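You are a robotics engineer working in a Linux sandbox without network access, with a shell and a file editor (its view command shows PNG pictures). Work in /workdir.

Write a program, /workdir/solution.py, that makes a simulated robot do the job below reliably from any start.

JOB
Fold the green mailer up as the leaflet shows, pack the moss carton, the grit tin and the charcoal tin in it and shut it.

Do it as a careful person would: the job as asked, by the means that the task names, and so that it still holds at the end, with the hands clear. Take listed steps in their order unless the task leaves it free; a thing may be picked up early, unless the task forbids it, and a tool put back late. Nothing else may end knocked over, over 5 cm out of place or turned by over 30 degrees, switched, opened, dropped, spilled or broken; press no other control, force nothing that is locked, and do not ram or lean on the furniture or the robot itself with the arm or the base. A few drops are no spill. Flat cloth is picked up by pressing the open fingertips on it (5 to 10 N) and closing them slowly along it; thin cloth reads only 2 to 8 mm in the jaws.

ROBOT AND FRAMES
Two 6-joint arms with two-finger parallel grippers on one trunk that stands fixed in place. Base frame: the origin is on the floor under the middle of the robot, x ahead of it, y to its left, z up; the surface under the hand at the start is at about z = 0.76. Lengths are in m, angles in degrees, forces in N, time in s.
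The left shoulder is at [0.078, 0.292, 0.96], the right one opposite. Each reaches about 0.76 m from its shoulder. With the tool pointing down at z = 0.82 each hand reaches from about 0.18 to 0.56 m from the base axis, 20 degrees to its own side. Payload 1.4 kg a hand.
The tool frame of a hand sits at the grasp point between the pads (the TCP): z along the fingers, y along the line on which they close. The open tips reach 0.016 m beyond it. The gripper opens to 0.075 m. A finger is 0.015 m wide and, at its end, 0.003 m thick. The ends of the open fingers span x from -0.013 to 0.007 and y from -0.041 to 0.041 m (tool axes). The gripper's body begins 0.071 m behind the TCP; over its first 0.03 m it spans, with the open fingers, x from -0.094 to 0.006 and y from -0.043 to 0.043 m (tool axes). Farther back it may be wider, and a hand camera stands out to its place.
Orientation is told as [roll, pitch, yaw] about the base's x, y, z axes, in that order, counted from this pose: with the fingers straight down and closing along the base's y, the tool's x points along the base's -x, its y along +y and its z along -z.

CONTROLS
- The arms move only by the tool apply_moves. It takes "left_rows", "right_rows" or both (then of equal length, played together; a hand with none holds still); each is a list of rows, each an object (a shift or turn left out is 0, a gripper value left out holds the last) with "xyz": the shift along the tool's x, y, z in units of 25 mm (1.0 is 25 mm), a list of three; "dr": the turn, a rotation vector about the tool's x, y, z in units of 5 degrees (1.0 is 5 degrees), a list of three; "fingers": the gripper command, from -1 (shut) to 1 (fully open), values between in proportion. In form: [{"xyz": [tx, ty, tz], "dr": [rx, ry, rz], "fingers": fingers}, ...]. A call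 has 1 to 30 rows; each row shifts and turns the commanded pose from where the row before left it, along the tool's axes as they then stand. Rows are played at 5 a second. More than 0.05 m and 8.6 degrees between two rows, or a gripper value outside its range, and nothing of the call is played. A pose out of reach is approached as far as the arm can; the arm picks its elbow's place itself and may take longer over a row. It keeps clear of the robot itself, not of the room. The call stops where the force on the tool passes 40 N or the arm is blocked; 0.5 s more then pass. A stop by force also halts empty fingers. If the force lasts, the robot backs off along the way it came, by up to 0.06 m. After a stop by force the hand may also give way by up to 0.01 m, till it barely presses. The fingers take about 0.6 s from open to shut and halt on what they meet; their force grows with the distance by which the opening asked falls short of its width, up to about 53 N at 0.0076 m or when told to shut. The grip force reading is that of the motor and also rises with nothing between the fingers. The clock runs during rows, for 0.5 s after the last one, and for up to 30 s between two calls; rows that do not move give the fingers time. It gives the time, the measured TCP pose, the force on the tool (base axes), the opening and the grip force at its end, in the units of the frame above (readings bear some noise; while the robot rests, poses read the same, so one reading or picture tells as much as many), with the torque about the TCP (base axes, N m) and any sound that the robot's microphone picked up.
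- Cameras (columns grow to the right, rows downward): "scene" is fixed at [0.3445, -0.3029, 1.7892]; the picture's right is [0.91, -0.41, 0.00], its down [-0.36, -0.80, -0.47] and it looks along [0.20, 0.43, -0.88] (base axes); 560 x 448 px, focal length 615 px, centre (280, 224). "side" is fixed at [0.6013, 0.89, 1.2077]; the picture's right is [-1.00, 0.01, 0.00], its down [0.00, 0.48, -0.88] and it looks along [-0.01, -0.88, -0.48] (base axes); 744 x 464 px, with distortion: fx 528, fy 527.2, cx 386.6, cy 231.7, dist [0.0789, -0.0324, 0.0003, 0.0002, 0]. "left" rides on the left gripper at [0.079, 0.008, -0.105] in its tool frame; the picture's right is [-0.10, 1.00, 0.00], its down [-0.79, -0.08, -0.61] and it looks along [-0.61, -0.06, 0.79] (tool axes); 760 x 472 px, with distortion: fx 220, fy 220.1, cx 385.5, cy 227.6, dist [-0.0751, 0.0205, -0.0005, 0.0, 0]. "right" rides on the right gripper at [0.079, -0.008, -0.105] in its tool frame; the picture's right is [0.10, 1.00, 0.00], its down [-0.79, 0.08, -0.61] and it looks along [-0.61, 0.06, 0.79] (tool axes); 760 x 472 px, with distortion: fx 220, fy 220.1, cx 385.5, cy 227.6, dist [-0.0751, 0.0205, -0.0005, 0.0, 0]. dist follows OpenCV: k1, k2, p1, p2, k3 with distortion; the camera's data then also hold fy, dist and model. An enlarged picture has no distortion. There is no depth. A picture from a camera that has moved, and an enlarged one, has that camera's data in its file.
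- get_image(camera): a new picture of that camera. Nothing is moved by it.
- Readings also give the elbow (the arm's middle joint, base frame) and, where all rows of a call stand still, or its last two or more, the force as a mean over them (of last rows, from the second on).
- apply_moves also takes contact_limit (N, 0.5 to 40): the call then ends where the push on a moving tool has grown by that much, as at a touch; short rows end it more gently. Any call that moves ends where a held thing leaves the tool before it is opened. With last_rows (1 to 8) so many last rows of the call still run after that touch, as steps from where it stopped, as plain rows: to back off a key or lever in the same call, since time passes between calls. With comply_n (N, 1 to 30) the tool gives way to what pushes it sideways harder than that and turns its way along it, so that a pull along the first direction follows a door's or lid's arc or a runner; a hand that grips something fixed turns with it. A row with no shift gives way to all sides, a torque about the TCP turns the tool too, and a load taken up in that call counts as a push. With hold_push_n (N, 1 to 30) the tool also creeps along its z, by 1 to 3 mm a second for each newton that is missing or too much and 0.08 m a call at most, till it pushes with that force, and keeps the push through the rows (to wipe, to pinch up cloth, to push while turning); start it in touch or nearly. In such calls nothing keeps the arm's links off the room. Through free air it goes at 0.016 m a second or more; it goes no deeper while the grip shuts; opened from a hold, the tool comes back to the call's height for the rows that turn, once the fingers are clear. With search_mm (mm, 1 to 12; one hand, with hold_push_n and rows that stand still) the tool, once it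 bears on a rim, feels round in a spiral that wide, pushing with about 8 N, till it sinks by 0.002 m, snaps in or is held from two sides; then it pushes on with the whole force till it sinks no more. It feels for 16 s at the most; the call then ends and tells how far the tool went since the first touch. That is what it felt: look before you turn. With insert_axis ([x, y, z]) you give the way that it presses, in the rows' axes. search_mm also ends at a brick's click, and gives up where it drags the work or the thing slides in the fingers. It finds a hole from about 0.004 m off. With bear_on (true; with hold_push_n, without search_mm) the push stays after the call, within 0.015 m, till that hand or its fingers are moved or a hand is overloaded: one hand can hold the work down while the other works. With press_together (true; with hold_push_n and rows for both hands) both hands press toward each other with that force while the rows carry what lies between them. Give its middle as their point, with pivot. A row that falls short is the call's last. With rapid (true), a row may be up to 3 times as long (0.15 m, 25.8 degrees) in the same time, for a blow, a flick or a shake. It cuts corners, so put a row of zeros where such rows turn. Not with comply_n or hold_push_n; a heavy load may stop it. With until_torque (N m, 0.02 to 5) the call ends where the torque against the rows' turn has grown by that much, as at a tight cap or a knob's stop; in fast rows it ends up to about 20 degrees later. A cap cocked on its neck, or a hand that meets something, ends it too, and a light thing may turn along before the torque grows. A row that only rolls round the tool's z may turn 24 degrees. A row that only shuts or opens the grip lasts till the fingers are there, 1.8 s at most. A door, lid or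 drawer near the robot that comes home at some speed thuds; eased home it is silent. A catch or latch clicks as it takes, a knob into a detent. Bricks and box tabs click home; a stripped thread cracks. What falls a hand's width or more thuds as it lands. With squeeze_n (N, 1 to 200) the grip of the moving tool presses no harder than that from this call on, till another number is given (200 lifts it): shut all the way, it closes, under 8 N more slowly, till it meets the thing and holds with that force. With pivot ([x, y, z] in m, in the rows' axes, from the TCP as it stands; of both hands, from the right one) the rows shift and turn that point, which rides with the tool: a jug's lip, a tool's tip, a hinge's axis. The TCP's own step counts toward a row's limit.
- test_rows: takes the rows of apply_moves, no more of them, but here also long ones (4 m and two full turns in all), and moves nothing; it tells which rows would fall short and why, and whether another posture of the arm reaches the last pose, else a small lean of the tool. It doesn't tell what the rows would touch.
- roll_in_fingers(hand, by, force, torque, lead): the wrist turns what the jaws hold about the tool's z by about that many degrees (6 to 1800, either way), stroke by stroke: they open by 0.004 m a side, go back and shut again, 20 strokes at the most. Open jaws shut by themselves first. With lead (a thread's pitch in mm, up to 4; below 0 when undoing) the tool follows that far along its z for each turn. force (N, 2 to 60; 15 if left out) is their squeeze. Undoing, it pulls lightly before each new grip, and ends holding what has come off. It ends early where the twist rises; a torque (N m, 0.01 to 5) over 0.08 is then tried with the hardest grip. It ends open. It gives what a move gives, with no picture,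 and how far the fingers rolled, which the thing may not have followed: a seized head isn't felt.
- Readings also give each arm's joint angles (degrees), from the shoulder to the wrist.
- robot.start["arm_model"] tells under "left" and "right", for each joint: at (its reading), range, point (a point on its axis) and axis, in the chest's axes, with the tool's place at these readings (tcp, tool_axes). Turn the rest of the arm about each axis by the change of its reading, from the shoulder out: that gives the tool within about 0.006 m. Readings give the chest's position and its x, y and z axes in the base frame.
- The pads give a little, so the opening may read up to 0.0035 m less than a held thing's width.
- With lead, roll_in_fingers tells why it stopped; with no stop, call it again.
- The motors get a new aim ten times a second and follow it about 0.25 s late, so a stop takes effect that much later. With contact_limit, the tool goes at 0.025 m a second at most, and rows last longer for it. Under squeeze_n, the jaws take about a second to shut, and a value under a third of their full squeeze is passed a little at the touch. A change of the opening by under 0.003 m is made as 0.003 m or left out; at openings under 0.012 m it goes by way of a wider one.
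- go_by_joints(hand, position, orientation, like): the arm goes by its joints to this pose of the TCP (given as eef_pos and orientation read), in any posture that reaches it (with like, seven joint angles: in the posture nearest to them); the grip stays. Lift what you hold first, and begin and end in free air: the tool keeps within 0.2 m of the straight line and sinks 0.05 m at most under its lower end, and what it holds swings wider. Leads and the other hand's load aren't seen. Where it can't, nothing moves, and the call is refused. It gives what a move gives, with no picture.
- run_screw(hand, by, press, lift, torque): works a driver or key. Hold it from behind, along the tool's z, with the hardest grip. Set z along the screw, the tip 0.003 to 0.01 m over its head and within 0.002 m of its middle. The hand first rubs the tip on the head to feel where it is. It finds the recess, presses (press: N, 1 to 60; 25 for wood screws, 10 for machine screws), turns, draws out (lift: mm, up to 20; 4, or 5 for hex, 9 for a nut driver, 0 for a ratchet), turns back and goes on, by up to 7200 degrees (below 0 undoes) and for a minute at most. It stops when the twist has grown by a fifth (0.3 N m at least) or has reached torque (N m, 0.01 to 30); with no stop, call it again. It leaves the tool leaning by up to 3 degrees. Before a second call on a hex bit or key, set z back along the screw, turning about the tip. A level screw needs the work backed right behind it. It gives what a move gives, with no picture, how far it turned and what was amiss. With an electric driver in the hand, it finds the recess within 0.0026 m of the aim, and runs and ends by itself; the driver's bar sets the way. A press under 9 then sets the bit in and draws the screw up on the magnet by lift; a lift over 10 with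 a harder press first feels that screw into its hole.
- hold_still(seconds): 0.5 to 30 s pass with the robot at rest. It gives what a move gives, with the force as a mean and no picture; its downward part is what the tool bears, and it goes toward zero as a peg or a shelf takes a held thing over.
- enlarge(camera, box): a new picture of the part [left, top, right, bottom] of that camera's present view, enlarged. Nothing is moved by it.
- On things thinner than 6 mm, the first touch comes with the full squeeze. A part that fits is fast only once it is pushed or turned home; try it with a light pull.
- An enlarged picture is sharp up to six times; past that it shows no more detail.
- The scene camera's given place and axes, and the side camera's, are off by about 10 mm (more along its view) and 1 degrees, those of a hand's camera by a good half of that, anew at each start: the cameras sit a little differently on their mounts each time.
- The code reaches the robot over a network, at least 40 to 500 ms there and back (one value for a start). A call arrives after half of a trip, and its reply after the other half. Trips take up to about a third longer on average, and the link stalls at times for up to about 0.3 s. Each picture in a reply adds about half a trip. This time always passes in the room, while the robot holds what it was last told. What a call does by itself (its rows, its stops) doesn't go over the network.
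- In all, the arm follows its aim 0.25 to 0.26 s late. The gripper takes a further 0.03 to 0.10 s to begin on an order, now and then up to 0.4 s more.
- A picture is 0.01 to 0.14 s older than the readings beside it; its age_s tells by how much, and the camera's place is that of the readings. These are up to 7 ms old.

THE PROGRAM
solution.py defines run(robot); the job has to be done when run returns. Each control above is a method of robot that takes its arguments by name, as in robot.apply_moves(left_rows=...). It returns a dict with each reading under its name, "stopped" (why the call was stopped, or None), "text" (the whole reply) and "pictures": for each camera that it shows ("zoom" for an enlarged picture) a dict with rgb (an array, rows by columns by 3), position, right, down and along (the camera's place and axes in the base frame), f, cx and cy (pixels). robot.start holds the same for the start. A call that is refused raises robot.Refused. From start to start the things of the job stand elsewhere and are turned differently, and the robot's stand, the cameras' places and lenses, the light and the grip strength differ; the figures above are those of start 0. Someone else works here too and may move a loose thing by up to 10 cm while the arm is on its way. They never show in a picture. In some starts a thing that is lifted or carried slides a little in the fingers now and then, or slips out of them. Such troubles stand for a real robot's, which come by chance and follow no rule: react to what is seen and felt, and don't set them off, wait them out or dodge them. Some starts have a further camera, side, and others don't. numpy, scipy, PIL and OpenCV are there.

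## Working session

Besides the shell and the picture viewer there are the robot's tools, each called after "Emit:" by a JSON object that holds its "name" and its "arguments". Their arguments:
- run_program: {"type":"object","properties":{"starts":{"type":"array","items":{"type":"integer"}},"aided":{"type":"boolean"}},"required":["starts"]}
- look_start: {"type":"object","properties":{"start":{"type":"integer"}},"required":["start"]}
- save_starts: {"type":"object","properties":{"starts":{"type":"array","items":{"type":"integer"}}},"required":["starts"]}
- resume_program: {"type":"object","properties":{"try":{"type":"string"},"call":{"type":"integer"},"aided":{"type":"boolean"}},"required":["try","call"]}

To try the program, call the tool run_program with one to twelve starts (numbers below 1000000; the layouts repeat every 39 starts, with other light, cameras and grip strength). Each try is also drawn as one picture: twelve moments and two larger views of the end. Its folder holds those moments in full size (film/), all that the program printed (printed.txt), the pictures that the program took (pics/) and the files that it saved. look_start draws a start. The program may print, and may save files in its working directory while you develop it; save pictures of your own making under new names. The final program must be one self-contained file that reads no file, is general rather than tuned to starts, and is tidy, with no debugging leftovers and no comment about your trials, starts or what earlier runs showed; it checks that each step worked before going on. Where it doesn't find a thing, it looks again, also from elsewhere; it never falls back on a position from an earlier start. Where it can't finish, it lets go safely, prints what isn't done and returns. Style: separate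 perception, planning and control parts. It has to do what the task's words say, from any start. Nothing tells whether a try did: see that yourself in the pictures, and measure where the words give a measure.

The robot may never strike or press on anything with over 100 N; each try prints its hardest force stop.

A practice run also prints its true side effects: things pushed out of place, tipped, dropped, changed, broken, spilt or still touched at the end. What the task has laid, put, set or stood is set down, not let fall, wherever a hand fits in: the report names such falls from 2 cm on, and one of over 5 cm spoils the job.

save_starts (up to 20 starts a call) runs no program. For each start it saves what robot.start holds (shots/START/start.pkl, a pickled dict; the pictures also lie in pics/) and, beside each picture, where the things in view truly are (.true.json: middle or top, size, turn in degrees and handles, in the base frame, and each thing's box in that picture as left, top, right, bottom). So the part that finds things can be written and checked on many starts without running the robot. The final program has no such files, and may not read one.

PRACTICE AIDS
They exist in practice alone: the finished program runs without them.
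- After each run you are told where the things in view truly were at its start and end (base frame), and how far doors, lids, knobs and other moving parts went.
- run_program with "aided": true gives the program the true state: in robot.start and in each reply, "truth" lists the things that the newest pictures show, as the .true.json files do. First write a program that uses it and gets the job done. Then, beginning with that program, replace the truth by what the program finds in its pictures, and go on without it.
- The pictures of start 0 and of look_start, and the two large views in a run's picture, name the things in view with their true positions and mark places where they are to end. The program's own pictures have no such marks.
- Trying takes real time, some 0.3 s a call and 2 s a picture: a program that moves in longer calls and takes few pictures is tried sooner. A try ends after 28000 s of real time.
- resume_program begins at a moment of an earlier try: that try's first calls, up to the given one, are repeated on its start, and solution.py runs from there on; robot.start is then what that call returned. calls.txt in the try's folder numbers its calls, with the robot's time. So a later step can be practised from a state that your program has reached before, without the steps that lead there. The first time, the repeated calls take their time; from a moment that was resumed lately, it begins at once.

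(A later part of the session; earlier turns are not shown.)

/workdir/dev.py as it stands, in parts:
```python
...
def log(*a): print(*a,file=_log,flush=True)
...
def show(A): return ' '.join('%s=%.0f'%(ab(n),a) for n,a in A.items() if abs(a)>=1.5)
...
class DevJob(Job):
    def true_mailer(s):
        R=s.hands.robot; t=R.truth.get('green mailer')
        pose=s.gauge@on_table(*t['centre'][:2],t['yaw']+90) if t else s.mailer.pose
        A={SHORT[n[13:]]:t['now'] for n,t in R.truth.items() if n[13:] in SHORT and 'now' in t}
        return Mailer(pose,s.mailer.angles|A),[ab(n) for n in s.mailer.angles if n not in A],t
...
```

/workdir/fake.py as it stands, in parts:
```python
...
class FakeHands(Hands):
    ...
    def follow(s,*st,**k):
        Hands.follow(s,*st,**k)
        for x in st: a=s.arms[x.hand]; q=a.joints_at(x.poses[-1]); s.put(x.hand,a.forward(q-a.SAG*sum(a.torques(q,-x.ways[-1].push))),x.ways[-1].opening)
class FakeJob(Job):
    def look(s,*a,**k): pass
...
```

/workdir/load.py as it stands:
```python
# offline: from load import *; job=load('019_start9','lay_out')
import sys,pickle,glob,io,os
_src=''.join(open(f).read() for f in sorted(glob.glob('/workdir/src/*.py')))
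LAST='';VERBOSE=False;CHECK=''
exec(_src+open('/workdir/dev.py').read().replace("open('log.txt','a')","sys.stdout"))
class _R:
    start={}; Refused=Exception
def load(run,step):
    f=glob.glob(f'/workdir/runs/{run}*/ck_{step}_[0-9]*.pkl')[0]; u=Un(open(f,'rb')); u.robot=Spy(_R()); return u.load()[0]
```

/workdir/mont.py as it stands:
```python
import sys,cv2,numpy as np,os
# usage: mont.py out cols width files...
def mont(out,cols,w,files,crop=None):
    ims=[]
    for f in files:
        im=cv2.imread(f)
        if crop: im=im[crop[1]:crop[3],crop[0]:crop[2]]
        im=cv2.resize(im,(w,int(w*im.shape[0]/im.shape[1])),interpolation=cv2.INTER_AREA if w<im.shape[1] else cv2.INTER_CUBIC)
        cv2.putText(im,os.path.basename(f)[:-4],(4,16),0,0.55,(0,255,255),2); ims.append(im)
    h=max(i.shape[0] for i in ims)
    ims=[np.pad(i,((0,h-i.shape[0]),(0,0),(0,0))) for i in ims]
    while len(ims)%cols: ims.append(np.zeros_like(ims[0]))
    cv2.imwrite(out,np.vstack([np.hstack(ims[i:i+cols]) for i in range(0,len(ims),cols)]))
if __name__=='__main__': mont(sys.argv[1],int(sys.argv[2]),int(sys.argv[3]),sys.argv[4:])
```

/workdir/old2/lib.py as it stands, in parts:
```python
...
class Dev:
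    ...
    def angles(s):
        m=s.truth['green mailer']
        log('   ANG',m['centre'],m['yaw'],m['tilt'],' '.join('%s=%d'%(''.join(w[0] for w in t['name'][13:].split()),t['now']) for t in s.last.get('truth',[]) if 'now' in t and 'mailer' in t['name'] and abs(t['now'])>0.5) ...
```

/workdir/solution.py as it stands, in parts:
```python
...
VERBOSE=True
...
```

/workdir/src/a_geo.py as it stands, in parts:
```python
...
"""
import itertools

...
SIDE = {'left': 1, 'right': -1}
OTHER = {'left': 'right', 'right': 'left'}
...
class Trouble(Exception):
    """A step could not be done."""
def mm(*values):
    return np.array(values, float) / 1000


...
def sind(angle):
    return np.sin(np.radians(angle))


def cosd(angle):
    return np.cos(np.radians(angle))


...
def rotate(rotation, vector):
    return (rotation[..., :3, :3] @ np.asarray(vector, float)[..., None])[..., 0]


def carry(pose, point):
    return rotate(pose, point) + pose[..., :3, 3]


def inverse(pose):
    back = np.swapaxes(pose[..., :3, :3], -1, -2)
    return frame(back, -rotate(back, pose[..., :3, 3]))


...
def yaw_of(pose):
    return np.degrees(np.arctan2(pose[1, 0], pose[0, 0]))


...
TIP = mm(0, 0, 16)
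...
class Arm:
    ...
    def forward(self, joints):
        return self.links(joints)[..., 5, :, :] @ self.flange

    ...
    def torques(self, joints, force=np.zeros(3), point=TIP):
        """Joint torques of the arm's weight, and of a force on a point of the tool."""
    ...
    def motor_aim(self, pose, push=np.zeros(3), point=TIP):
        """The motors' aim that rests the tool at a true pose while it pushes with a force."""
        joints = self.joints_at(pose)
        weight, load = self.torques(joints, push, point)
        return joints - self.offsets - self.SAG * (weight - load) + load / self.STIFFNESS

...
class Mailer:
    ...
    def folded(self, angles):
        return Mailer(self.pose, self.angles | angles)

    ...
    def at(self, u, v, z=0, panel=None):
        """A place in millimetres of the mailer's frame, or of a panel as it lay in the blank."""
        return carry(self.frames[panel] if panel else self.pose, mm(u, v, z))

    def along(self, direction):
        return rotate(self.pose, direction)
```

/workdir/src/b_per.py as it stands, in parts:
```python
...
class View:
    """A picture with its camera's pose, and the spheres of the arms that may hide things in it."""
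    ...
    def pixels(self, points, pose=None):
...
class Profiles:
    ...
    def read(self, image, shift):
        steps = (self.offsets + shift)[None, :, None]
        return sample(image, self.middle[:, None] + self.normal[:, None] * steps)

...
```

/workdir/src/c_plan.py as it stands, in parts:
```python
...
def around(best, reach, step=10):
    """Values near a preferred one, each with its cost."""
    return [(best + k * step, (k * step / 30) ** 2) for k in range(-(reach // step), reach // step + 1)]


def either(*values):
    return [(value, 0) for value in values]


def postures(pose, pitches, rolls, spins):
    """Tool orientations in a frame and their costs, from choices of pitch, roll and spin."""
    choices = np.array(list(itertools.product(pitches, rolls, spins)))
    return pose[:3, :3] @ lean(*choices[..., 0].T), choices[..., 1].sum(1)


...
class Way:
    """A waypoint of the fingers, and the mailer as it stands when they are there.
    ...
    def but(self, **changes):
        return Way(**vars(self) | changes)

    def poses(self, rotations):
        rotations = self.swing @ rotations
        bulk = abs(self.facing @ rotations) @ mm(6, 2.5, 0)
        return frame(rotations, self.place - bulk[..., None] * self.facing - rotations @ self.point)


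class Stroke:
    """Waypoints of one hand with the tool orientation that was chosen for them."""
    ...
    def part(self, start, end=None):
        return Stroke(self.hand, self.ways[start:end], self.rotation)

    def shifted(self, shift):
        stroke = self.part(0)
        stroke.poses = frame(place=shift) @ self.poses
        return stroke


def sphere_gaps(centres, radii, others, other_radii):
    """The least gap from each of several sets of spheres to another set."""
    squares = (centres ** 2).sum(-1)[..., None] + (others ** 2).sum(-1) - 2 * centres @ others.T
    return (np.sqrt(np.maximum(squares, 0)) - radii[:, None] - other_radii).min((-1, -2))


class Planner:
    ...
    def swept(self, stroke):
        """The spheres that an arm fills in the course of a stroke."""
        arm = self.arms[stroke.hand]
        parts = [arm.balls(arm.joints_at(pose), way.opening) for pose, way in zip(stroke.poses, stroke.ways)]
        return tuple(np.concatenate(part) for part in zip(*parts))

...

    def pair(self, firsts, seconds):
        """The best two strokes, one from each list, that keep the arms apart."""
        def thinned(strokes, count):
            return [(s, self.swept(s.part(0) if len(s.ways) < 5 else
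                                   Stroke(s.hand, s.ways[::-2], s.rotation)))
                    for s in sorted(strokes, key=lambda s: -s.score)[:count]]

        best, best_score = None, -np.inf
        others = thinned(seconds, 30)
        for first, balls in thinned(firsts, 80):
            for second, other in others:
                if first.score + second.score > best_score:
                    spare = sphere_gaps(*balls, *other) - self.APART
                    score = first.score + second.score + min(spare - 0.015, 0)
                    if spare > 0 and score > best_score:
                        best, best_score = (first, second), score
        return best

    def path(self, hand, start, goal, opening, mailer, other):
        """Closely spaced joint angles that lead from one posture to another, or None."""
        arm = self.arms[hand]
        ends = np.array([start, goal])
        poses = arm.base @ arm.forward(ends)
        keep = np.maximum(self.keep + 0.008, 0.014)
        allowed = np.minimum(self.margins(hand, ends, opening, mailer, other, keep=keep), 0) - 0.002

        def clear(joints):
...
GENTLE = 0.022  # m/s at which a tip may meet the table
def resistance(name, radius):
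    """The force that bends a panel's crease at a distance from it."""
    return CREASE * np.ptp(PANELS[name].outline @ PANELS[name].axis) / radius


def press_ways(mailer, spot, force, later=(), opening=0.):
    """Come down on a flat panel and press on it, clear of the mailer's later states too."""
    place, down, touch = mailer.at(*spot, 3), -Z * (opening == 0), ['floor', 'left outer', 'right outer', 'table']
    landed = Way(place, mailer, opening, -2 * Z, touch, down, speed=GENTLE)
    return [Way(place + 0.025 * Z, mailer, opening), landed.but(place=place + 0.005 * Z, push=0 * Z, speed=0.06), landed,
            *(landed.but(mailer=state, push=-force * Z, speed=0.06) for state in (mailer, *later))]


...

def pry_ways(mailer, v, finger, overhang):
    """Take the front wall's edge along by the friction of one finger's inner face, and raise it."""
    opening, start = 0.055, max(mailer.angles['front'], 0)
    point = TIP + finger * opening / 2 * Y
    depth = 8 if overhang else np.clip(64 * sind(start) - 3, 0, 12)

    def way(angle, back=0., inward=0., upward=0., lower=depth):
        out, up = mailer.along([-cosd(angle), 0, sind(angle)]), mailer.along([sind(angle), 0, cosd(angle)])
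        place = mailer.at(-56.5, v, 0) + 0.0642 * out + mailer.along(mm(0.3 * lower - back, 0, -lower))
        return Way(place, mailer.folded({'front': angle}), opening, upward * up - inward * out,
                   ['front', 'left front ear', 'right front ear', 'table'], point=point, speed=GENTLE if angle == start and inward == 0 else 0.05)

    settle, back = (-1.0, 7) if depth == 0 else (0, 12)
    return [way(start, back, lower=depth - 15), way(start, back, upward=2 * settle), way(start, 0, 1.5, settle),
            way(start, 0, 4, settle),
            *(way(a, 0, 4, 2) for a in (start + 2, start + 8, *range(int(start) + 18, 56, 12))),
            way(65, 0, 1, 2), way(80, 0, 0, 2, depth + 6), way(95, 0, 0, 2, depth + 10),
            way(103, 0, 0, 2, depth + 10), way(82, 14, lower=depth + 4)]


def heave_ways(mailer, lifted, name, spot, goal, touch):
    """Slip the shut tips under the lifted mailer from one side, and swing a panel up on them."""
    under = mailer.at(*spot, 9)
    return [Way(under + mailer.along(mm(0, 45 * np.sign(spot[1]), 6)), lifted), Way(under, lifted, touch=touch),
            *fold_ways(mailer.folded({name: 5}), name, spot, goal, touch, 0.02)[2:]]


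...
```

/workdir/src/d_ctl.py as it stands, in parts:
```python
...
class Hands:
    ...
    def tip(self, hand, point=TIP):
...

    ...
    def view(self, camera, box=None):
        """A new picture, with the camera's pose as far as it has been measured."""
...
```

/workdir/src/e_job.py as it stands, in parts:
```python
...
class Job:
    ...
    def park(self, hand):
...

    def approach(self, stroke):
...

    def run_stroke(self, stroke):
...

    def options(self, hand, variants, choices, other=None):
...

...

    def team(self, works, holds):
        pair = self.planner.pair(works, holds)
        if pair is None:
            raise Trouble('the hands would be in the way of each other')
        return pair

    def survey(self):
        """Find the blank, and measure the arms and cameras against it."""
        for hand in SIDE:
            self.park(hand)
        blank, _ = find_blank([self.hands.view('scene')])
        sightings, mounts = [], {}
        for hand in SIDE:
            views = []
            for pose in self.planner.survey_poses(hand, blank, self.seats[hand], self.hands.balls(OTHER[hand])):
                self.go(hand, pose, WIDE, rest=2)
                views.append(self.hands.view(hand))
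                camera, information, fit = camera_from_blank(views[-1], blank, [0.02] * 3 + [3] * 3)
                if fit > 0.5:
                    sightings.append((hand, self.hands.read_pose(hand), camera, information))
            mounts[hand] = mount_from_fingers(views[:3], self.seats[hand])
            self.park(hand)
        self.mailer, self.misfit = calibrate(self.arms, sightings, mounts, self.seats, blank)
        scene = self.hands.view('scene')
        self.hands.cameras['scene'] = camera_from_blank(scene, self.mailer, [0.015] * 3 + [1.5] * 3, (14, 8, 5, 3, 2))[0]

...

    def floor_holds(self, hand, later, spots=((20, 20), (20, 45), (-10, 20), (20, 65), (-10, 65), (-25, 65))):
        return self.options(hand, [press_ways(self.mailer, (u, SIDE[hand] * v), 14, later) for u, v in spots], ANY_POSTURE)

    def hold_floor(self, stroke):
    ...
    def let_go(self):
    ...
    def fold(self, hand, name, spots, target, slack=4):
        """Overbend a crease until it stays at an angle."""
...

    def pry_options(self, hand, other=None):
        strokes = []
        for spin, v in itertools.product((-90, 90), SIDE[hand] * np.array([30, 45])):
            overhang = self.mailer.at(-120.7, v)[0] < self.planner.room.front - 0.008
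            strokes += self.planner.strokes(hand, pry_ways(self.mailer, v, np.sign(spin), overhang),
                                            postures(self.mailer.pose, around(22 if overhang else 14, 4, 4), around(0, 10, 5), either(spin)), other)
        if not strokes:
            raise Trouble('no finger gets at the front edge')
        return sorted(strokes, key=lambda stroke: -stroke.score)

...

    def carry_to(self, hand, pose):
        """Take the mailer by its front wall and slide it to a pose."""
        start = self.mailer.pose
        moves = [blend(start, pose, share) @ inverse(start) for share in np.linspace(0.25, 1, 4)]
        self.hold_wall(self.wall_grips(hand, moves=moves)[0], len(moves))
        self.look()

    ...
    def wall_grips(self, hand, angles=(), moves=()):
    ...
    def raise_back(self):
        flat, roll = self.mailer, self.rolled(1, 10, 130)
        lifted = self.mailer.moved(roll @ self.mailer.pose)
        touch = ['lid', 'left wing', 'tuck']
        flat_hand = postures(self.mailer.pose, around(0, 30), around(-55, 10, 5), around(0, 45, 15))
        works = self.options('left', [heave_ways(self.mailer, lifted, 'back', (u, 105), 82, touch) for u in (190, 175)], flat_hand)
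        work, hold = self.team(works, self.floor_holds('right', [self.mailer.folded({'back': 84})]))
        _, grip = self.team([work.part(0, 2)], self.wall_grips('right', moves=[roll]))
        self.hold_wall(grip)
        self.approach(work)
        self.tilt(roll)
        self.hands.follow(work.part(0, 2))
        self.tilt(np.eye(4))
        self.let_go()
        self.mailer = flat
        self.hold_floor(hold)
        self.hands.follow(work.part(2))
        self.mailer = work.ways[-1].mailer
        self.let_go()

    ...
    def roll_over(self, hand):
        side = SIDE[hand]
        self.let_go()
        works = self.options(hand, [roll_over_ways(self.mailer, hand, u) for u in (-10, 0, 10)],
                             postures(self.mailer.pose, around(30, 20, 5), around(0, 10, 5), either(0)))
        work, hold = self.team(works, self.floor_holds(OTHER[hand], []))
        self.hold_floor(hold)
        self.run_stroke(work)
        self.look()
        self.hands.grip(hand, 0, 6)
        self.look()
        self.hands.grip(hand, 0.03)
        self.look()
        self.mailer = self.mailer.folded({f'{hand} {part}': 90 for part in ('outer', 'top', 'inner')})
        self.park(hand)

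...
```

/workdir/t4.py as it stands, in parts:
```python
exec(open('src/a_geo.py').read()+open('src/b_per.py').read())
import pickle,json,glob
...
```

```bash
cd /workdir && export OMP_NUM_THREADS=1 && mv exp.py old2/exp2.py && python3 - <<'EOF'
p='src/c_plan.py'; s=open(p).read()
i=s.index('def pry_ways'); j=s.index('def heave_ways')
s=s[:i]+'''def edge_way(mailer, v, finger, angle, inward=0., upward=0., back=0., lower=0., speed=0.05):
    """One open finger at the front wall's edge, pushing along the wall and across it."""
    opening = 0.055
    out, up = mailer.along([-cosd(angle), 0, sind(angle)]), mailer.along([sind(angle), 0, cosd(angle)])
    place = mailer.at(-56.5, v, 0) + 0.0642 * out - mailer.along(mm(back, 0, lower))
    return Way(place, mailer.folded({'front': angle}), opening, upward * up - inward * out,
               ['front', 'left front ear', 'right front ear', 'table'],
               point=TIP + finger * opening / 2 * Y, speed=speed)


def pry_ways(mailer, v, finger):
    """Stand a finger on the table at the front wall's edge, and take the edge up by friction."""
    way = functools.partial(edge_way, mailer, v, finger)
    return [way(0, back=4, lower=-22), way(0, back=4, lower=-5), way(0, 0, -4, 4, speed=GENTLE),
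            way(0, 6, -4), way(0, 6, 0), way(3, 6, 1), *(way(a, 6, 2) for a in (8, 16, 25, 34, 43)),
            way(43, 0, 1), way(30, back=20, lower=-8)]


def wedge_ways(mailer, v, finger):
    """Raise the front wall from under its edge on the slanted inner face of a finger."""
    way = functools.partial(edge_way, mailer, v, finger)
    start, force = max(mailer.angles['front'], 0), resistance('front', 0.06)
    depth = 9 if start < 10 else np.clip(64 * sind(start) - 4, 6, 12)
    return [way(start, back=12, lower=depth - 22), way(start, back=12, lower=depth),
            *(way(a, force / np.tan(np.radians(min(22 + a, 90))), force * min(1, (a - start) / 10),
                  -0.3 * depth, depth + max(a - 60, 0) / 4)
              for a in (start, start + 4, *np.linspace(start + 12, 105, 7))),
            way(84, back=14, lower=depth + 4)]


'''+s[j:]
i=s.index('    def pair(self'); j=s.index('    def path(self')
s=s[:i]+'''    def team(self, holds, *tasks):
        """The best stroke to hold with, and for each task the best stroke that is clear of it."""
        def thinned(strokes, count):
            return [(s, self.swept(Stroke(s.hand, s.ways[::-2], s.rotation) if len(s.ways) > 5 else s))
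                    for s in strokes[:count // 2] + strokes[count // 2::max(1, 2 * len(strokes) // count)]]

        tasks = [thinned(strokes, 24) for strokes in tasks]
        best, best_score = None, -np.inf
        for hold, held in thinned(holds, 60):
            if hold.score + sum(task[0][0].score for task in tasks) <= best_score:
                break
            team, score = [hold], hold.score
            for task in tasks:
                pick, pick_score = None, -np.inf
                for work, balls in task:
                    if work.score > pick_score:
                        spare = sphere_gaps(*balls, *held) - self.APART
                        if spare > 0 and work.score + min(spare - 0.015, 0) / 2 > pick_score:
                            pick, pick_score = work, work.score + min(spare - 0.015, 0) / 2
                team, score = team + [pick], score + pick_score
            if score > best_score:
                best, best_score = team, score
        if best is None:
            raise Trouble('the hands would be in the way of each other')
        return best

'''+s[j:]
open(p,'w').write(s)
p='src/a_geo.py'; s=open(p).read(); s=s.replace('import itertools','import functools\nimport itertools'); open(p,'w').write(s)
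p='src/e_job.py'; s=open(p).read()
i=s.index('    def team(self'); j=s.index('    def survey')
s=s[:i]+s[j:]
i=s.index('    def pry_options'); j=s.index('    def carry_to')
s=s[:i]+'''    def edge_options(self, hand, build, mailer, pitch, other=None):
        strokes = [stroke for spin, v in itertools.product((-90, 90), SIDE[hand] * np.array([25, 45]))
                   for stroke in self.planner.strokes(hand, build(mailer, v, np.sign(spin)), postures(
                       mailer.pose, around(pitch, 3, 3), around(0, 20, 5), either(spin)), other)]
        if not strokes:
            raise Trouble('no finger gets at the front edge')
        return sorted(strokes, key=lambda stroke: -stroke.score)

    def shove(self, push):
        """Let the holding hand push sideways as well, from where it now stands."""
        hand, way = self.held.hand, self.hold_way
        moved = (self.hands.tip(hand) - carry(way.poses(self.held.rotation), TIP)) * [1, 1, 0]
        self.hold_way = way.but(place=way.place + moved)
        self.hands.follow(Stroke(hand, [self.hold_way.but(push=way.push + push)], self.held.rotation))

    def pry(self, stroke):
        """Draw the blank against the standing finger, which then takes the edge up."""
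        self.approach(stroke)
        self.hands.follow(stroke.part(0, 3))
        edge = stroke.ways[3]
        for pull in (12, 5):
            self.shove(-pull * self.mailer.along(X))
        gap = (self.hands.tip(stroke.hand, edge.point) - edge.place) * [1, 1, 0]
        self.hands.follow(stroke.part(3).shifted(gap))
        self.mailer = stroke.ways[-1].mailer
        self.shove(0 * X)

    def raise_front(self):
        hand = 'left' if yaw_of(self.mailer.pose) < 25 else 'right'
        overhang = self.mailer.at(-120.7, SIDE[hand] * 35)[0] < self.planner.room.front - 0.008
        tasks = [self.edge_options(hand, wedge_ways, self.mailer.folded({'front': 25 * (not overhang)}), 22)]
        if not overhang:
            tasks.append(self.edge_options(hand, pry_ways, self.mailer, 11))
        hold = self.planner.team(self.floor_holds(
            OTHER[hand], [self.mailer.folded({'front': 110})], [(u, v) for u in (8, 22) for v in (0, 20, 40)], 22), *tasks)[0]
        self.park(hand)
        self.hold_floor(hold)
        for _ in range(5):
            other = self.hands.balls(OTHER[hand])
            if overhang or self.mailer.angles['front'] > 10:
                self.run_stroke(self.edge_options(hand, wedge_ways, self.mailer, 22, other)[0])
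            else:
                self.pry(self.edge_options(hand, pry_ways, self.mailer, 11, other)[0])
            self.look()
            if self.mailer.angles['front'] > 55:
                break
        self.fold(hand, 'front', [(-110, SIDE[hand] * v) for v in (30, 60)], 87, 5)
        self.park(hand)
        self.let_go()

'''+s[j:]
s=s.replace('''(-25, 65))):
        return self.options(hand, [press_ways(self.mailer, (u, SIDE[hand] * v), 14, later)''','''(-25, 65)), force=14):
        return self.options(hand, [press_ways(self.mailer, (u, SIDE[hand] * v), force, later)''')
s=s.replace("work, hold = self.team(works, self.floor_holds('right', [self.mailer.folded({'back': 84})]))","hold, work = self.planner.team(self.floor_holds('right', [self.mailer.folded({'back': 84})]), works)")
s=s.replace("_, grip = self.team([work.part(0, 2)], self.wall_grips('right', moves=[roll]))","grip = self.planner.team(self.wall_grips('right', moves=[roll]), [work.part(0, 2)])[0]")
s=s.replace("work, hold = self.team(works, self.floor_holds(OTHER[hand], []))","hold, work = self.planner.team(self.floor_holds(OTHER[hand], []), works)")
open(p,'w').write(s)
EOF
cat > fall <<'EOF'
#!/bin/bash
export OMP_NUM_THREADS=1
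(python3 fake.py 0,2,4,6,8,10,12,14,16,18,20,22,24 "$@" > f1.txt & python3 fake.py 1,3,5,7,9,11,13,15,17,19,21,23 "$@" > f2.txt; wait); cat f1.txt f2.txt | sed 's/survey [0-9/s]* //; s/\/[0-9]*s//g; s/\([a-z]\)[a-z]*_\([a-z]\)[a-z]* \(-\?[0-9]\)/\1\2\3/g' | cut -c1-250
EOF
chmod +x fall; time ./fall
```

```text
0 [431. 220.] 171s lo17 rf10 so12 rb5 fb8 le1 re1 right_side FAILED the right hand cannot get at the mailer @['right_side', 'raise_side', 'choose', 'options']
2 [410.  50.] 217s lo16 rf11 so14 rb5 fb8 le1 re1 rs2 ro-2
4 [410.  30.] 214s lo17 rf11 so14 rb5 fb8 le2 re1 rs-0 ro-2
6 [392. 225.] 77s lo21 rf8 so3 raise_back FAILED the left hand cannot get at the mailer @['raise_back', 'options']
8 [410.  25.] 217s lo11 rf12 so14 rb5 fb8 le2 re1 rs2 ro-2
10 [410.  85.] 180s lo21 rf10 so14 rb5 fb8 le1 re1 right_side FAILED the right hand cannot get at the mailer @['right_side', 'raise_side', 'choose', 'options']
12 [410. 135.] 183s lo21 rf4 so5 rb5 fb8 le1 re1 right_side FAILED the right hand cannot get at the mailer @['right_side', 'raise_side', 'choose', 'options']
14 [410.   5.] 216s lo18 rf8 so14 rb5 fb8 le1 re1 rs5 ro-2
16 [443. 254.] 62s lo21 rf4 set_out FAILED the right hand cannot get at the mailer @['set_out', 'carry_to', 'wall_grips', 'options']
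18 [410.  65.] 178s lo21 rf9 so14 rb5 fb8 le1 re1 right_side FAILED the right hand cannot get at the mailer @['right_side', 'raise_side', 'choose', 'options']
20 [410.  85.] 221s lo21 rf11 so14 rb5 fb8 le1 re1 rs6 ro-2
22 [410.  75.] 219s lo21 rf7 so14 rb5 fb8 le1 re1 rs6 ro-2
24 [410. 200.] 225s lo21 rf9 so9 rb5 fb8 le1 re1 rs4 ro-2
1 [400.  40.] 183s lo12 rf8 so14 rb5 fb8 le1 re1 right_side FAILED the right hand cannot get at the mailer @['right_side', 'raise_side', 'choose', 'options']
3 [410. 170.] 226s lo21 rf9 so14 rb5 fb8 le1 re1 rs0 ro-2
5 [410. 225.] 76s lo21 rf8 so5 raise_back FAILED the left hand cannot get at the mailer @['raise_back', 'options']
7 [410.  90.] 211s lo99 rf9 so4 rb5 fb8 le1 re1 rs3 ro-2
9 [410. 105.] 204s lo21 rf9 so14 rb5 fb8 le1 re1 rs2 ro-2
11 [410. 190.] 78s lo21 rf10 so14 raise_back FAILED the left hand cannot get at the mailer @['raise_back', 'options']
13 [410. 195.] 222s lo21 rf12 so10 rb5 fb8 le1 re1 rs4 ro-2
15 [396. 220.] 230s lo20 rf12 so7 rb5 fb8 le1 re1 rs2 ro-2
17 [410. 215.] 213s lo99 rf5 so7 rb3 fb8 le1 re1 rs-0 ro-2
19 [410.  35.] 177s lo18 rf12 so14 rb5 fb8 le1 re1 right_side FAILED the right hand cannot get at the mailer @['right_side', 'raise_side', 'choose', 'options']
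21 [392.  85.] 215s lo21 rf9 so14 rb5 fb8 le1 re1 rs2 ro-2
23 [410. 230.] 223s lo21 rf8 so6 rb2 fb8 le1 re1 rs2 ro-2
real	2m1.885s
user	3m50.580s
sys	0m2.333s
```

```bash
cd /workdir && ./mk right_over
```

```text
(no output)
```

Emit:
{"name": "run_program", "arguments": {"starts": [9,22], "aided": true}}

```text
start 9: the program ran to its end; ended at 139 s after 77 calls; force stops 0; side effects: refill is still touched; picture: runs/024_start9/film.png
truly, at the start (base frame, m): green mailer middle [0.448, 0.122, 0.721], turned -91.0 degrees; moss carton middle [0.462, -0.236, 0.736], turned 67.0 degrees; green mailer inside top [0.452, 0.122, 0.723], turned -91.0 degrees; grit tin middle [0.385, -0.208, 0.735], turned 75.0 degrees; charcoal tin middle [0.539, -0.264, 0.736], turned 74.0 degrees; green mailer right front ear middle [0.358, 0.009, 0.721], turned to -0.0 degrees (shut 90.0, open 0.0); green mailer front wall middle [0.359, 0.124, 0.721], turned to 0.0 degrees (shut 90.0, open 0.0); green mailer right outer wall middle [0.445, -0.004, 0.721], turned to -0.0 degrees (shut 90.0, open 0.0); green mailer right wall top middle [0.445, -0.039, 0.721], turned to 0.0 degrees (shut 90.0, open 0.0); green mailer right inner wall middle [0.444, -0.075, 0.721], turned to 0.0 degrees (shut 90.0, open 0.0); green mailer left front ear middle [0.363, 0.239, 0.721], turned to -0.0 degrees (shut 90.0, open 0.0); green mailer right back ear middle [0.533, 0.005, 0.721], turned to 0.0 degrees (shut 90.0, open 0.0); green mailer back wall middle [0.537, 0.12, 0.721], turned to -0.0 degrees (shut 90.0, open 0.0); green mailer left outer wall middle [0.451, 0.248, 0.721], turned to -0.0 degrees (shut 90.0, open 0.0); green mailer left wall top middle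 [0.452, 0.284, 0.721], turned to 0.0 degrees (shut 90.0, open 0.0); goods tray middle [0.462, -0.236, 0.725], turned 70.0 degrees
truly, at the end (base frame, m): green mailer middle [0.414, 0.122, 0.721], turned -91.0 degrees; moss carton middle [0.462, -0.236, 0.736], turned 67.0 degrees; green mailer inside top [0.418, 0.122, 0.723], turned -91.0 degrees; grit tin middle [0.385, -0.208, 0.735], turned 75.0 degrees; charcoal tin middle [0.539, -0.264, 0.736], turned 74.0 degrees; green mailer back wall middle [0.503, 0.12, 0.721], turned to 0.0 degrees (shut 90.0, open 0.0); green mailer front wall middle [0.325, 0.124, 0.721], turned to 0.0 degrees (shut 90.0, open 0.0); green mailer left front ear middle [0.329, 0.239, 0.722], turned to 0.0 degrees (shut 90.0, open 0.0); green mailer right outer wall middle [0.412, -0.004, 0.722], turned to 0.0 degrees (shut 90.0, open 0.0); green mailer left outer wall middle [0.417, 0.248, 0.721], turned to 0.0 degrees (shut 90.0, open 0.0); green mailer right back ear middle [0.499, 0.005, 0.722], turned to 0.0 degrees (shut 90.0, open 0.0); green mailer right front ear middle [0.324, 0.009, 0.722], turned to 0.0 degrees (shut 90.0, open 0.0); green mailer left wall top middle [0.417, 0.284, 0.722], turned to -0.0 degrees (shut 90.0, open 0.0); green mailer right wall top middle [0.411, -0.04, 0.722], turned to 0.0 degrees (shut 90.0, open 0.0); green mailer left back ear middle [0.504, 0.235, 0.722], turned to 0.0 degrees (shut 90.0, open 0.0); green mailer lid middle [0.591, 0.119, 0.722], turned to -0.0 degrees (shut 90.0, open 0.0)
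truly, parts that move: green mailer right front ear turns from 90 (shut) to 0 (open) degrees: -0 at the start, -0 to -0 on the way, 0 at the end; green mailer front wall turns from 90 (shut) to 0 (open) degrees: 0 at the start, 0 to 0.2 on the way, 0 at the end; green mailer right outer wall turns from 90 (shut) to 0 (open) degrees: -0 at the start, -0 to -0 on the way, 0 at the end; green mailer right wall top turns from 90 (shut) to 0 (open) degrees: 0 at the start, 0 to 0 on the way, 0 at the end; green mailer right inner wall turns from 90 (shut) to 0 (open) degrees: 0 at the start, 0 to 0 on the way, 0 at the end; green mailer left front ear turns from 90 (shut) to 0 (open) degrees: -0 at the start, -0 to -0 on the way, 0 at the end; green mailer right back ear turns from 90 (shut) to 0 (open) degrees: 0 at the start, 0 to 0 on the way, 0 at the end; green mailer back wall turns from 90 (shut) to 0 (open) degrees: -0 at the start, -0 to -0 on the way, 0 at the end

start 22: the program ran to its end; ended at 159 s after 81 calls; force stops 1, the hardest at 40 N; side effects: refill is still touched; picture: runs/024_start22/film.png
truly, at the start (base frame, m): green mailer middle [0.377, 0.072, 0.721], turned -94.0 degrees; moss carton middle [0.384, -0.323, 0.736], turned 15.0 degrees; green mailer inside top [0.381, 0.072, 0.723], turned -94.0 degrees; grit tin middle [0.359, -0.245, 0.735], turned 23.0 degrees; charcoal tin middle [0.409, -0.401, 0.736], turned 22.0 degrees; green mailer right front ear middle [0.281, -0.036, 0.721], turned to -0.0 degrees (shut 90.0, open 0.0); green mailer front wall middle [0.288, 0.079, 0.721], turned to 0.0 degrees (shut 90.0, open 0.0); goods tray middle [0.384, -0.323, 0.725], turned 18.0 degrees; green mailer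 right outer wall middle [0.368, -0.054, 0.721], turned to -0.0 degrees (shut 90.0, open 0.0); green mailer right wall top middle [0.365, -0.089, 0.721], turned to 0.0 degrees (shut 90.0, open 0.0); green mailer right inner wall middle [0.362, -0.124, 0.721], turned to 0.0 degrees (shut 90.0, open 0.0); green mailer right back ear middle [0.456, -0.049, 0.721], turned to 0.0 degrees (shut 90.0, open 0.0); green mailer left front ear middle [0.298, 0.193, 0.721], turned to -0.0 degrees (shut 90.0, open 0.0); green mailer back wall middle [0.466, 0.065, 0.721], turned to -0.0 degrees (shut 90.0, open 0.0); green mailer left outer wall middle [0.386, 0.198, 0.721], turned to -0.0 degrees (shut 90.0, open 0.0); green mailer left wall top middle [0.389, 0.234, 0.721], turned to 0.0 degrees (shut 90.0, open 0.0)
truly, at the end (base frame, m): green mailer middle [0.373, 0.068, 0.721], turned -94.0 degrees; moss carton middle [0.384, -0.323, 0.736], turned 15.0 degrees; green mailer inside top [0.377, 0.068, 0.723], turned -94.0 degrees; grit tin middle [0.359, -0.245, 0.735], turned 23.0 degrees; charcoal tin middle [0.409, -0.401, 0.736], turned 22.0 degrees; green mailer front wall middle [0.284, 0.074, 0.722], turned to 0.1 degrees (shut 90.0, open 0.0); green mailer left front ear middle [0.293, 0.189, 0.722], turned to 0.0 degrees (shut 90.0, open 0.0); green mailer back wall middle [0.461, 0.062, 0.722], turned to 0.0 degrees (shut 90.0, open 0.0); green mailer right outer wall middle [0.363, -0.058, 0.722], turned to 0.2 degrees (shut 90.0, open 0.0); green mailer left outer wall middle [0.382, 0.194, 0.722], turned to 0.1 degrees (shut 90.0, open 0.0); green mailer right back ear middle [0.452, -0.053, 0.722], turned to 0.2 degrees (shut 90.0, open 0.0); green mailer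 right front ear middle [0.277, -0.04, 0.722], turned to 0.2 degrees (shut 90.0, open 0.0); green mailer left back ear middle [0.468, 0.177, 0.722], turned to 0.2 degrees (shut 90.0, open 0.0); green mailer right wall top middle [0.361, -0.093, 0.722], turned to -0.0 degrees (shut 90.0, open 0.0); green mailer left wall top middle [0.384, 0.23, 0.722], turned to -0.0 degrees (shut 90.0, open 0.0); green mailer lid middle [0.549, 0.055, 0.722], turned to -0.0 degrees (shut 90.0, open 0.0)
truly, parts that move: green mailer right front ear turns from 90 (shut) to 0 (open) degrees: -0 at the start, -0 to 0.2 on the way, 0.2 at the end; green mailer front wall turns from 90 (shut) to 0 (open) degrees: 0 at the start, 0 to 0.2 on the way, 0.1 at the end; green mailer right outer wall turns from 90 (shut) to 0 (open) degrees: -0 at the start, -0 to 0.3 on the way, 0.2 at the end; green mailer right wall top turns from 90 (shut) to 0 (open) degrees: 0 at the start, 0 to 0 on the way, -0 at the end; green mailer right inner wall turns from 90 (shut) to 0 (open) degrees: 0 at the start, 0 to 0 on the way, -0 at the end; green mailer right back ear turns from 90 (shut) to 0 (open) degrees: 0 at the start, 0 to 0.2 on the way, 0.2 at the end; green mailer left front ear turns from 90 (shut) to 0 (open) degrees: -0 at the start, -0 to -0 on the way, 0 at the end; green mailer back wall turns from 90 (shut) to 0 (open) degrees: -0 at the start, -0 to 0.1 on the way, 0 at the end
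```

```bash
cd /workdir && ./pr 024_start9; ./pr 024_start22
```

```text
runs/024_start9
== survey 0 0s
misfit 0.50 gauge [ 8.8 -8. 0. 0. 0. -1.3] table 0.324 0.474
== lay_out 31 57s
 33 l [ 0. 0. 23.] err [-3.8 2.9 -4.5] F [-0.6 -0.2 -0.4] op 0.0
36 67s LOOK [430. 113.] -2 tilt 0 ?TU,li,lw,ri,rw
 38 l [-0. 0. 23.] err [ 0.7 1. -3.1] F [ 3.4 -1.2 -0.9] op 0.0
41 74s LOOK [423. 115.] -2 tilt 0 ?TU,li,lw,ri,rw
== raise_front 41 74s
 44 r [8. 0. 3.] err [-1.9 -2.8 0.8] F [ 1.8 0.7 23.2] op 0.0
 47 l [-77. 45. 51.] err [-0.2 0.7 -1.3] F [ 0.8 0.8 -0.5] op 54.9
50 100s LOOK [423. 115.] -2 tilt 0 ?TU,li,lw,ri,rw
 53 l [-77. 45. 51.] err [ 1.2 -0.2 -0.8] F [ 0.8 0. -0.1] op 54.9
56 109s LOOK [423. 115.] -2 tilt 0 ?TU,li,lw,ri,rw
 59 l [-77. 45. 51.] err [ 0.4 -0. -0.3] F [ 1.5 0.2 -0.9] op 54.9
62 119s LOOK [423. 115.] -2 tilt 0 ?TU,li,lw,ri,rw
 65 l [-77. 45. 51.] err [0.8 0.4 1.1] F [ 0.2 0.7 -0.7] op 54.9
68 128s LOOK [423. 115.] -2 tilt 0 ?TU,li,lw,ri,rw
 71 l [-77. 45. 51.] err [ 0.3 -1.3 0.8] F [ 0.9 1. -0.1] op 54.9
74 138s LOOK [423. 115.] -2 tilt 0 ?TU,li,lw,ri,rw
FAILED Trouble('the left hand cannot get at the mailer') ['raise_front', 'fold', 'fold_options', 'options']
77 138s LOOK [423. 115.] -2 tilt 0 ?TU,li,lw,ri,rw
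runs/024_start22
== survey 0 0s
misfit 0.59 gauge [6.2 6.8 0. 0. 0. 0.4] table 0.228 0.446
== lay_out 31 61s
 33 l [ 0. 0. 23.] err [-3. 0.5 -5.1] F [ 0.3 -0.1 -0.6] op 0.0
36 72s LOOK [406. 76.] -5 tilt 0 ?TU,li,lw,ri,rw
== raise_front 36 72s
 39 r [8. 0. 3.] err [ 1.8 -2.3 1.7] F [ 0.7 1. 23.1] op 0.0
 41 l [-125. 45. 0.] err [-1.9 0.1 1.1] F [-0.5 1.3 5.9] op 54.8
 42 r [10. -2. 3.] err [-6.5 -2.4 2.7] F [10.8 0.1 23.6] op 0.0
 43 r [ 3. -5. 3.] err [-0.9 0.3 2.2] F [ 6.4 0.6 22.5] op 0.0
 44 l [-132. 45. 40.] err [ 0.1 1.7 -0.8] F [ 1. -0.9 0.4] op 54.8
 45 r [ 2. -4. 3.] err [2.8 1.8 2.9] F [-0.2 -0.1 22. ] op 0.0
48 105s LOOK [400. 76.] -4 tilt 0 ?TU,li,lw,ri,rw
 50 l [-125. 45. 0.] err [-1.6 0.3 0.7] F [-1.6 0.8 5.8] op 54.8
 51 r [ 5. -2. 3.] err [-9.1 -3.7 2.6] F [14.6 0.9 23.7] op 0.0
 52 r [-4. -6. 3.] err [-0.6 -0.1 1.9] F [ 6.4 -0.4 23.2] op 0.0
 53 l [-132. 45. 40.] err [ 0.2 1.9 -1.4] F [ 1.2 -0.2 -0.9] op 54.8
 54 r [-5. -6. 3.] err [1.8 2. 2.6] F [ 1.3 0.4 22.6] op 0.0
57 120s LOOK [393. 75.] -4 tilt 0 ?TU,li,lw,ri,rw
 59 l [-125. 45. 0.] err [-2.1 0.7 0.8] F [-1.1 -0.1 5.3] op 54.8
 60 r [-3. -4. 3.] err [-8.5 -4.1 2.4] F [11.2 -0.8 23.2] op 0.0
 61 r [-11. -8. 3.] err [-1. 0.3 1.9] F [ 6.1 -0.3 21.2] op 0.0
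 62 l [-132. 45. 40.] err [-0. 1.5 -1.3] F [ 1. -0. -0.8] op 54.8
 63 r [-13. -8. 3.] err [0.9 1.5 2.1] F [ 0.7 -0.1 22.9] op 0.0
66 136s LOOK [386. 74.] -4 tilt 0 ?TU,li,lw,ri,rw
 68 l [-125. 45. 0.] err [-2.3 1.7 1. ] F [-0.8 -0. 6.4] op 54.8
 69 r [-11. -6. 3.] err [-7.2 -3.5 2.5] F [12.8 -0.7 22.5] op 0.0
 70 r [-19. -10. 3.] err [-0.6 -0.3 1.9] F [ 4. -1.1 22.9] op 0.0
 71 l [-132. 45. 40.] err [ 0.6 1.8 -1.5] F [ 1.3 -0. -0.4] op 54.8
 72 r [-20. -10. 3.] err [0.7 1.2 1.8] F [ 1.5 0.6 21. ] op 0.0
75 152s LOOK [379. 74.] -4 tilt 0 ?TU,li,lw,ri,rw
 77 l [-125. 45. 0.] err [-1.6 0.8 1.1] F [0.1 0.3 5.4] op 54.8
 TXT 78 stopped in row 8 (right hand): the force on the tool passed its limit at 40 N (the readings are from after the stop); the commanded pose is now the measured one
 78 r [-19. -9. 3.] err [-2.8 2.7 0.2] F [ 2.9 2.9 -0.2] op 0.0
FAILED Bump('stopped in row 8 (right hand): the force on the tool passed its limit at 40 N (the readings are from after the stop); the commanded pose is now the measured one') ['raise_front', 'pry', 'shove', 'follow', 'follow', 'play']
81 158s LOOK [380. 74.] -4 tilt 0 ?TU,li,lw,ri,rw
```

```bash
cd /workdir && ls runs/024_start9/film runs/024_start9/pics | head -50; python3 mont.py v/a.png 3 500 runs/024_start9/film/*0[6-9]*.png runs/024_start22/film/*0[7-8]*.png
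```

```text
runs/024_start9/film:
00_0s.png
01_6s.png
02_21s.png
03_35s.png
04_50s.png
05_58s.png
06_58s.png
07_74s.png
08_92s.png
09_109s.png
10_127s.png
11_139s.png

runs/024_start9/pics:
000_left.json
000_left.png
000_right.json
000_right.png
000_scene.json
000_scene.png
000_side.json
000_side.png
004_scene.json
004_scene.png
006_left.json
006_left.png
009_left.json
009_left.png
011_left.json
011_left.png
014_left.json
014_left.png
016_left.json
016_left.png
019_left.json
019_left.png
023_right.json
023_right.png
025_right.json
025_right.png
028_right.json
028_right.png
030_right.json
030_right.png
033_right.json
033_right.png
035_right.json
035_right.png
038_scene.json
```

View /workdir/v/a.png

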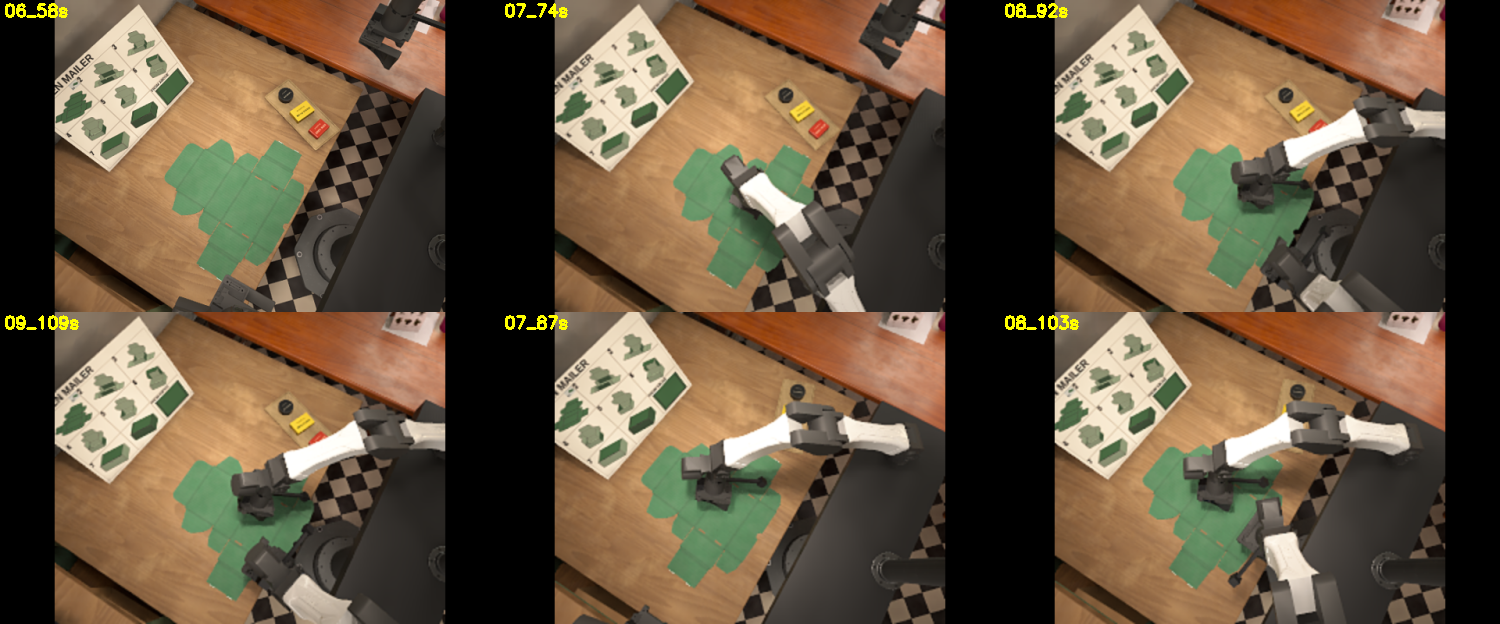

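```bash
cd /workdir && export OMP_NUM_THREADS=1 && cat > /tmp/a.py <<'EOF'
import sys; sys.path.insert(0,'/workdir')
from load import *
s=load('024_start9','lay_out'); m=s.mailer; I=inverse(m.pose); a=s.arms['left']
st=s.edge_options('left',wedge_ways,m,22)[0]; print(st.rotation)
for w,p in zip(st.ways,st.poses):
    aim=a.motor_aim(p,w.push,w.point); free=a.base@a.forward(aim+a.offsets+a.SAG*a.torques(aim)[0])
    print(carry(I,carry(p,w.point))*1000,rotate(I,w.push),carry(I,carry(free,w.point))*1000,carry(I,carry(p,w.point*[1,-1,1]))*1000)
EOF
python3 /tmp/a.py; sed -n 42,50p runs/024_start9/calls.txt
```

```text
[[ 0.   0.9  0.3]
 [ 1.  -0.  -0. ]
 [-0.   0.3 -0.9]]
[-132.7   25.    13.2] [0. 0. 0.] [-132.5   24.8   13.3] [-80.7  25.   31.1]
[-132.7   25.    -8.8] [0. 0. 0.] [-132.5   24.8   -8.7] [-80.7  25.    9.1]
[-118.    25.    -8.8] [ 4.  0. -0.] [-87.2  13.    2.2] [-66.   25.    9.1]
[-117.8   25.    -4.3] [ 3.4 -0.   0.4] [-91.1  14.7   5.4] [-65.8  25.   13.6]
[-116.6   25.     4.6] [ 2.7 -0.   1.1] [-93.4  16.4  13.6] [-64.5  25.   22.5]
[-110.7   25.    20.8] [ 2.  -0.   0.8] [-93.6  18.8  27.5] [-58.7  25.   38.7]
[-100.7   25.    34.9] [ 1.7 -0.   0.7] [-86.2  20.   40.7] [-48.6  25.   52.8]
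[-87.2  25.   45.8] [ 1.6 -0.   0.6] [-73.8  20.6  51.4] [-35.2  25.   63.7]
[-71.4  25.   49.2] [1.6 0.  0.5] [-57.9  20.8  54.8] [-19.4  25.   67.1]
[-54.3  25.   47.8] [1.6 0.  0. ] [-41.2  21.1  52.7] [-2.3 25.  65.7]
[-37.2  25.   41.8] [ 1.6 -0.  -0.4] [-25.5  21.6  45.5] [14.8 25.  59.7]
[-77.2  25.   50.8] [0. 0. 0.] [-77.   24.9  50.9] [-25.2  25.   68.8]
42 79.1 s apply_moves
43 83.7 s apply_moves
44 88.5 s apply_moves
45 92.4 s apply_moves
46 99.0 s apply_moves
47 99.8 s apply_moves
48 99.8 s enlarge
49 100.0 s get_image
50 100.1 s get_image
```

```bash
cd /workdir && export OMP_NUM_THREADS=1 && cat >> dev.py <<'EOF'
def peek(s,tag,hand,point=TIP,B=None):
    R=s.hands.robot; R.truth={}; c=View(s.scene_pic).pixels(s.mailer.at(-20,0,30)); x,y=np.clip(c,[80,64],[480,384]).astype(int).tolist()
    s.hands.view('scene',[x-80,y-64,x+80,y+64]); m,_,t=s.true_mailer(); I=inverse(B if B is not None else s.mailer.pose); r=s.hands.reading
    log(R.n,tag,'tip',carry(I,s.hands.tip(hand,point))*1000,'F',rotate(I,np.array(r[hand+'_wrist_force'])),'op %.1f g %.1f'%(r[hand+'_opening']*1000,r[hand+'_gripper_force']),'box',(I@m.pose)[:2,3]*1000,'%.0f'%yaw_of(I@m.pose),show(m.angles))
    return m
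EOF
cat > exp.py <<'EOF'

def exp3(s):
    global VERBOSE; VERBOSE=False
    H=s.hands; hand='left'
    tasks=[s.edge_options(hand,wedge_ways,s.mailer.folded({'front':25}),22),s.edge_options(hand,pry_ways,s.mailer,11)]
    hold=s.planner.team(s.floor_holds('right',[s.mailer.folded({'front':110})],[(u,v) for u in (8,22) for v in (0,20,40)],22),*tasks)[0]
    s.park(hand); s.hold_floor(hold)
    for cuts in ([3,4,7],[3,7],[3,4,5,6,7]):
        st=s.edge_options(hand,pry_ways,s.mailer,11,H.balls('right'))[0]; log('work',st.rotation[:,2]*10)
        s.approach(st); H.follow(st.part(0,3)); edge=st.ways[3]; pt=edge.point
        for pull in (12,5): s.shove(-pull*s.mailer.along(X))
        peek(s,'pulled',hand,pt)
        gap=(H.tip(hand,pt)-edge.place)*[1,1,0]
        for a,b in zip(cuts,cuts[1:]):
            H.follow(st.part(a,b).shifted(gap)); peek(s,'%d-%d'%(a,b),hand,pt)
        H.view('left',[235,130,535,330])
        H.follow(Stroke(hand,[st.ways[6].but(push=0*Z)],st.rotation).shifted(gap-.008*X),rest=0); H.follow(st.part(0,1).shifted(gap))
        s.shove(0*X); s.mailer=peek(s,'end',hand,pt)
DevJob.exp3=exp3; DevJob.STEPS=['lay_out','exp3']
EOF
./mk exp3 022_start22 lay_out
```

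```text
runs/022_start22/ck_lay_out_36.pkl
```

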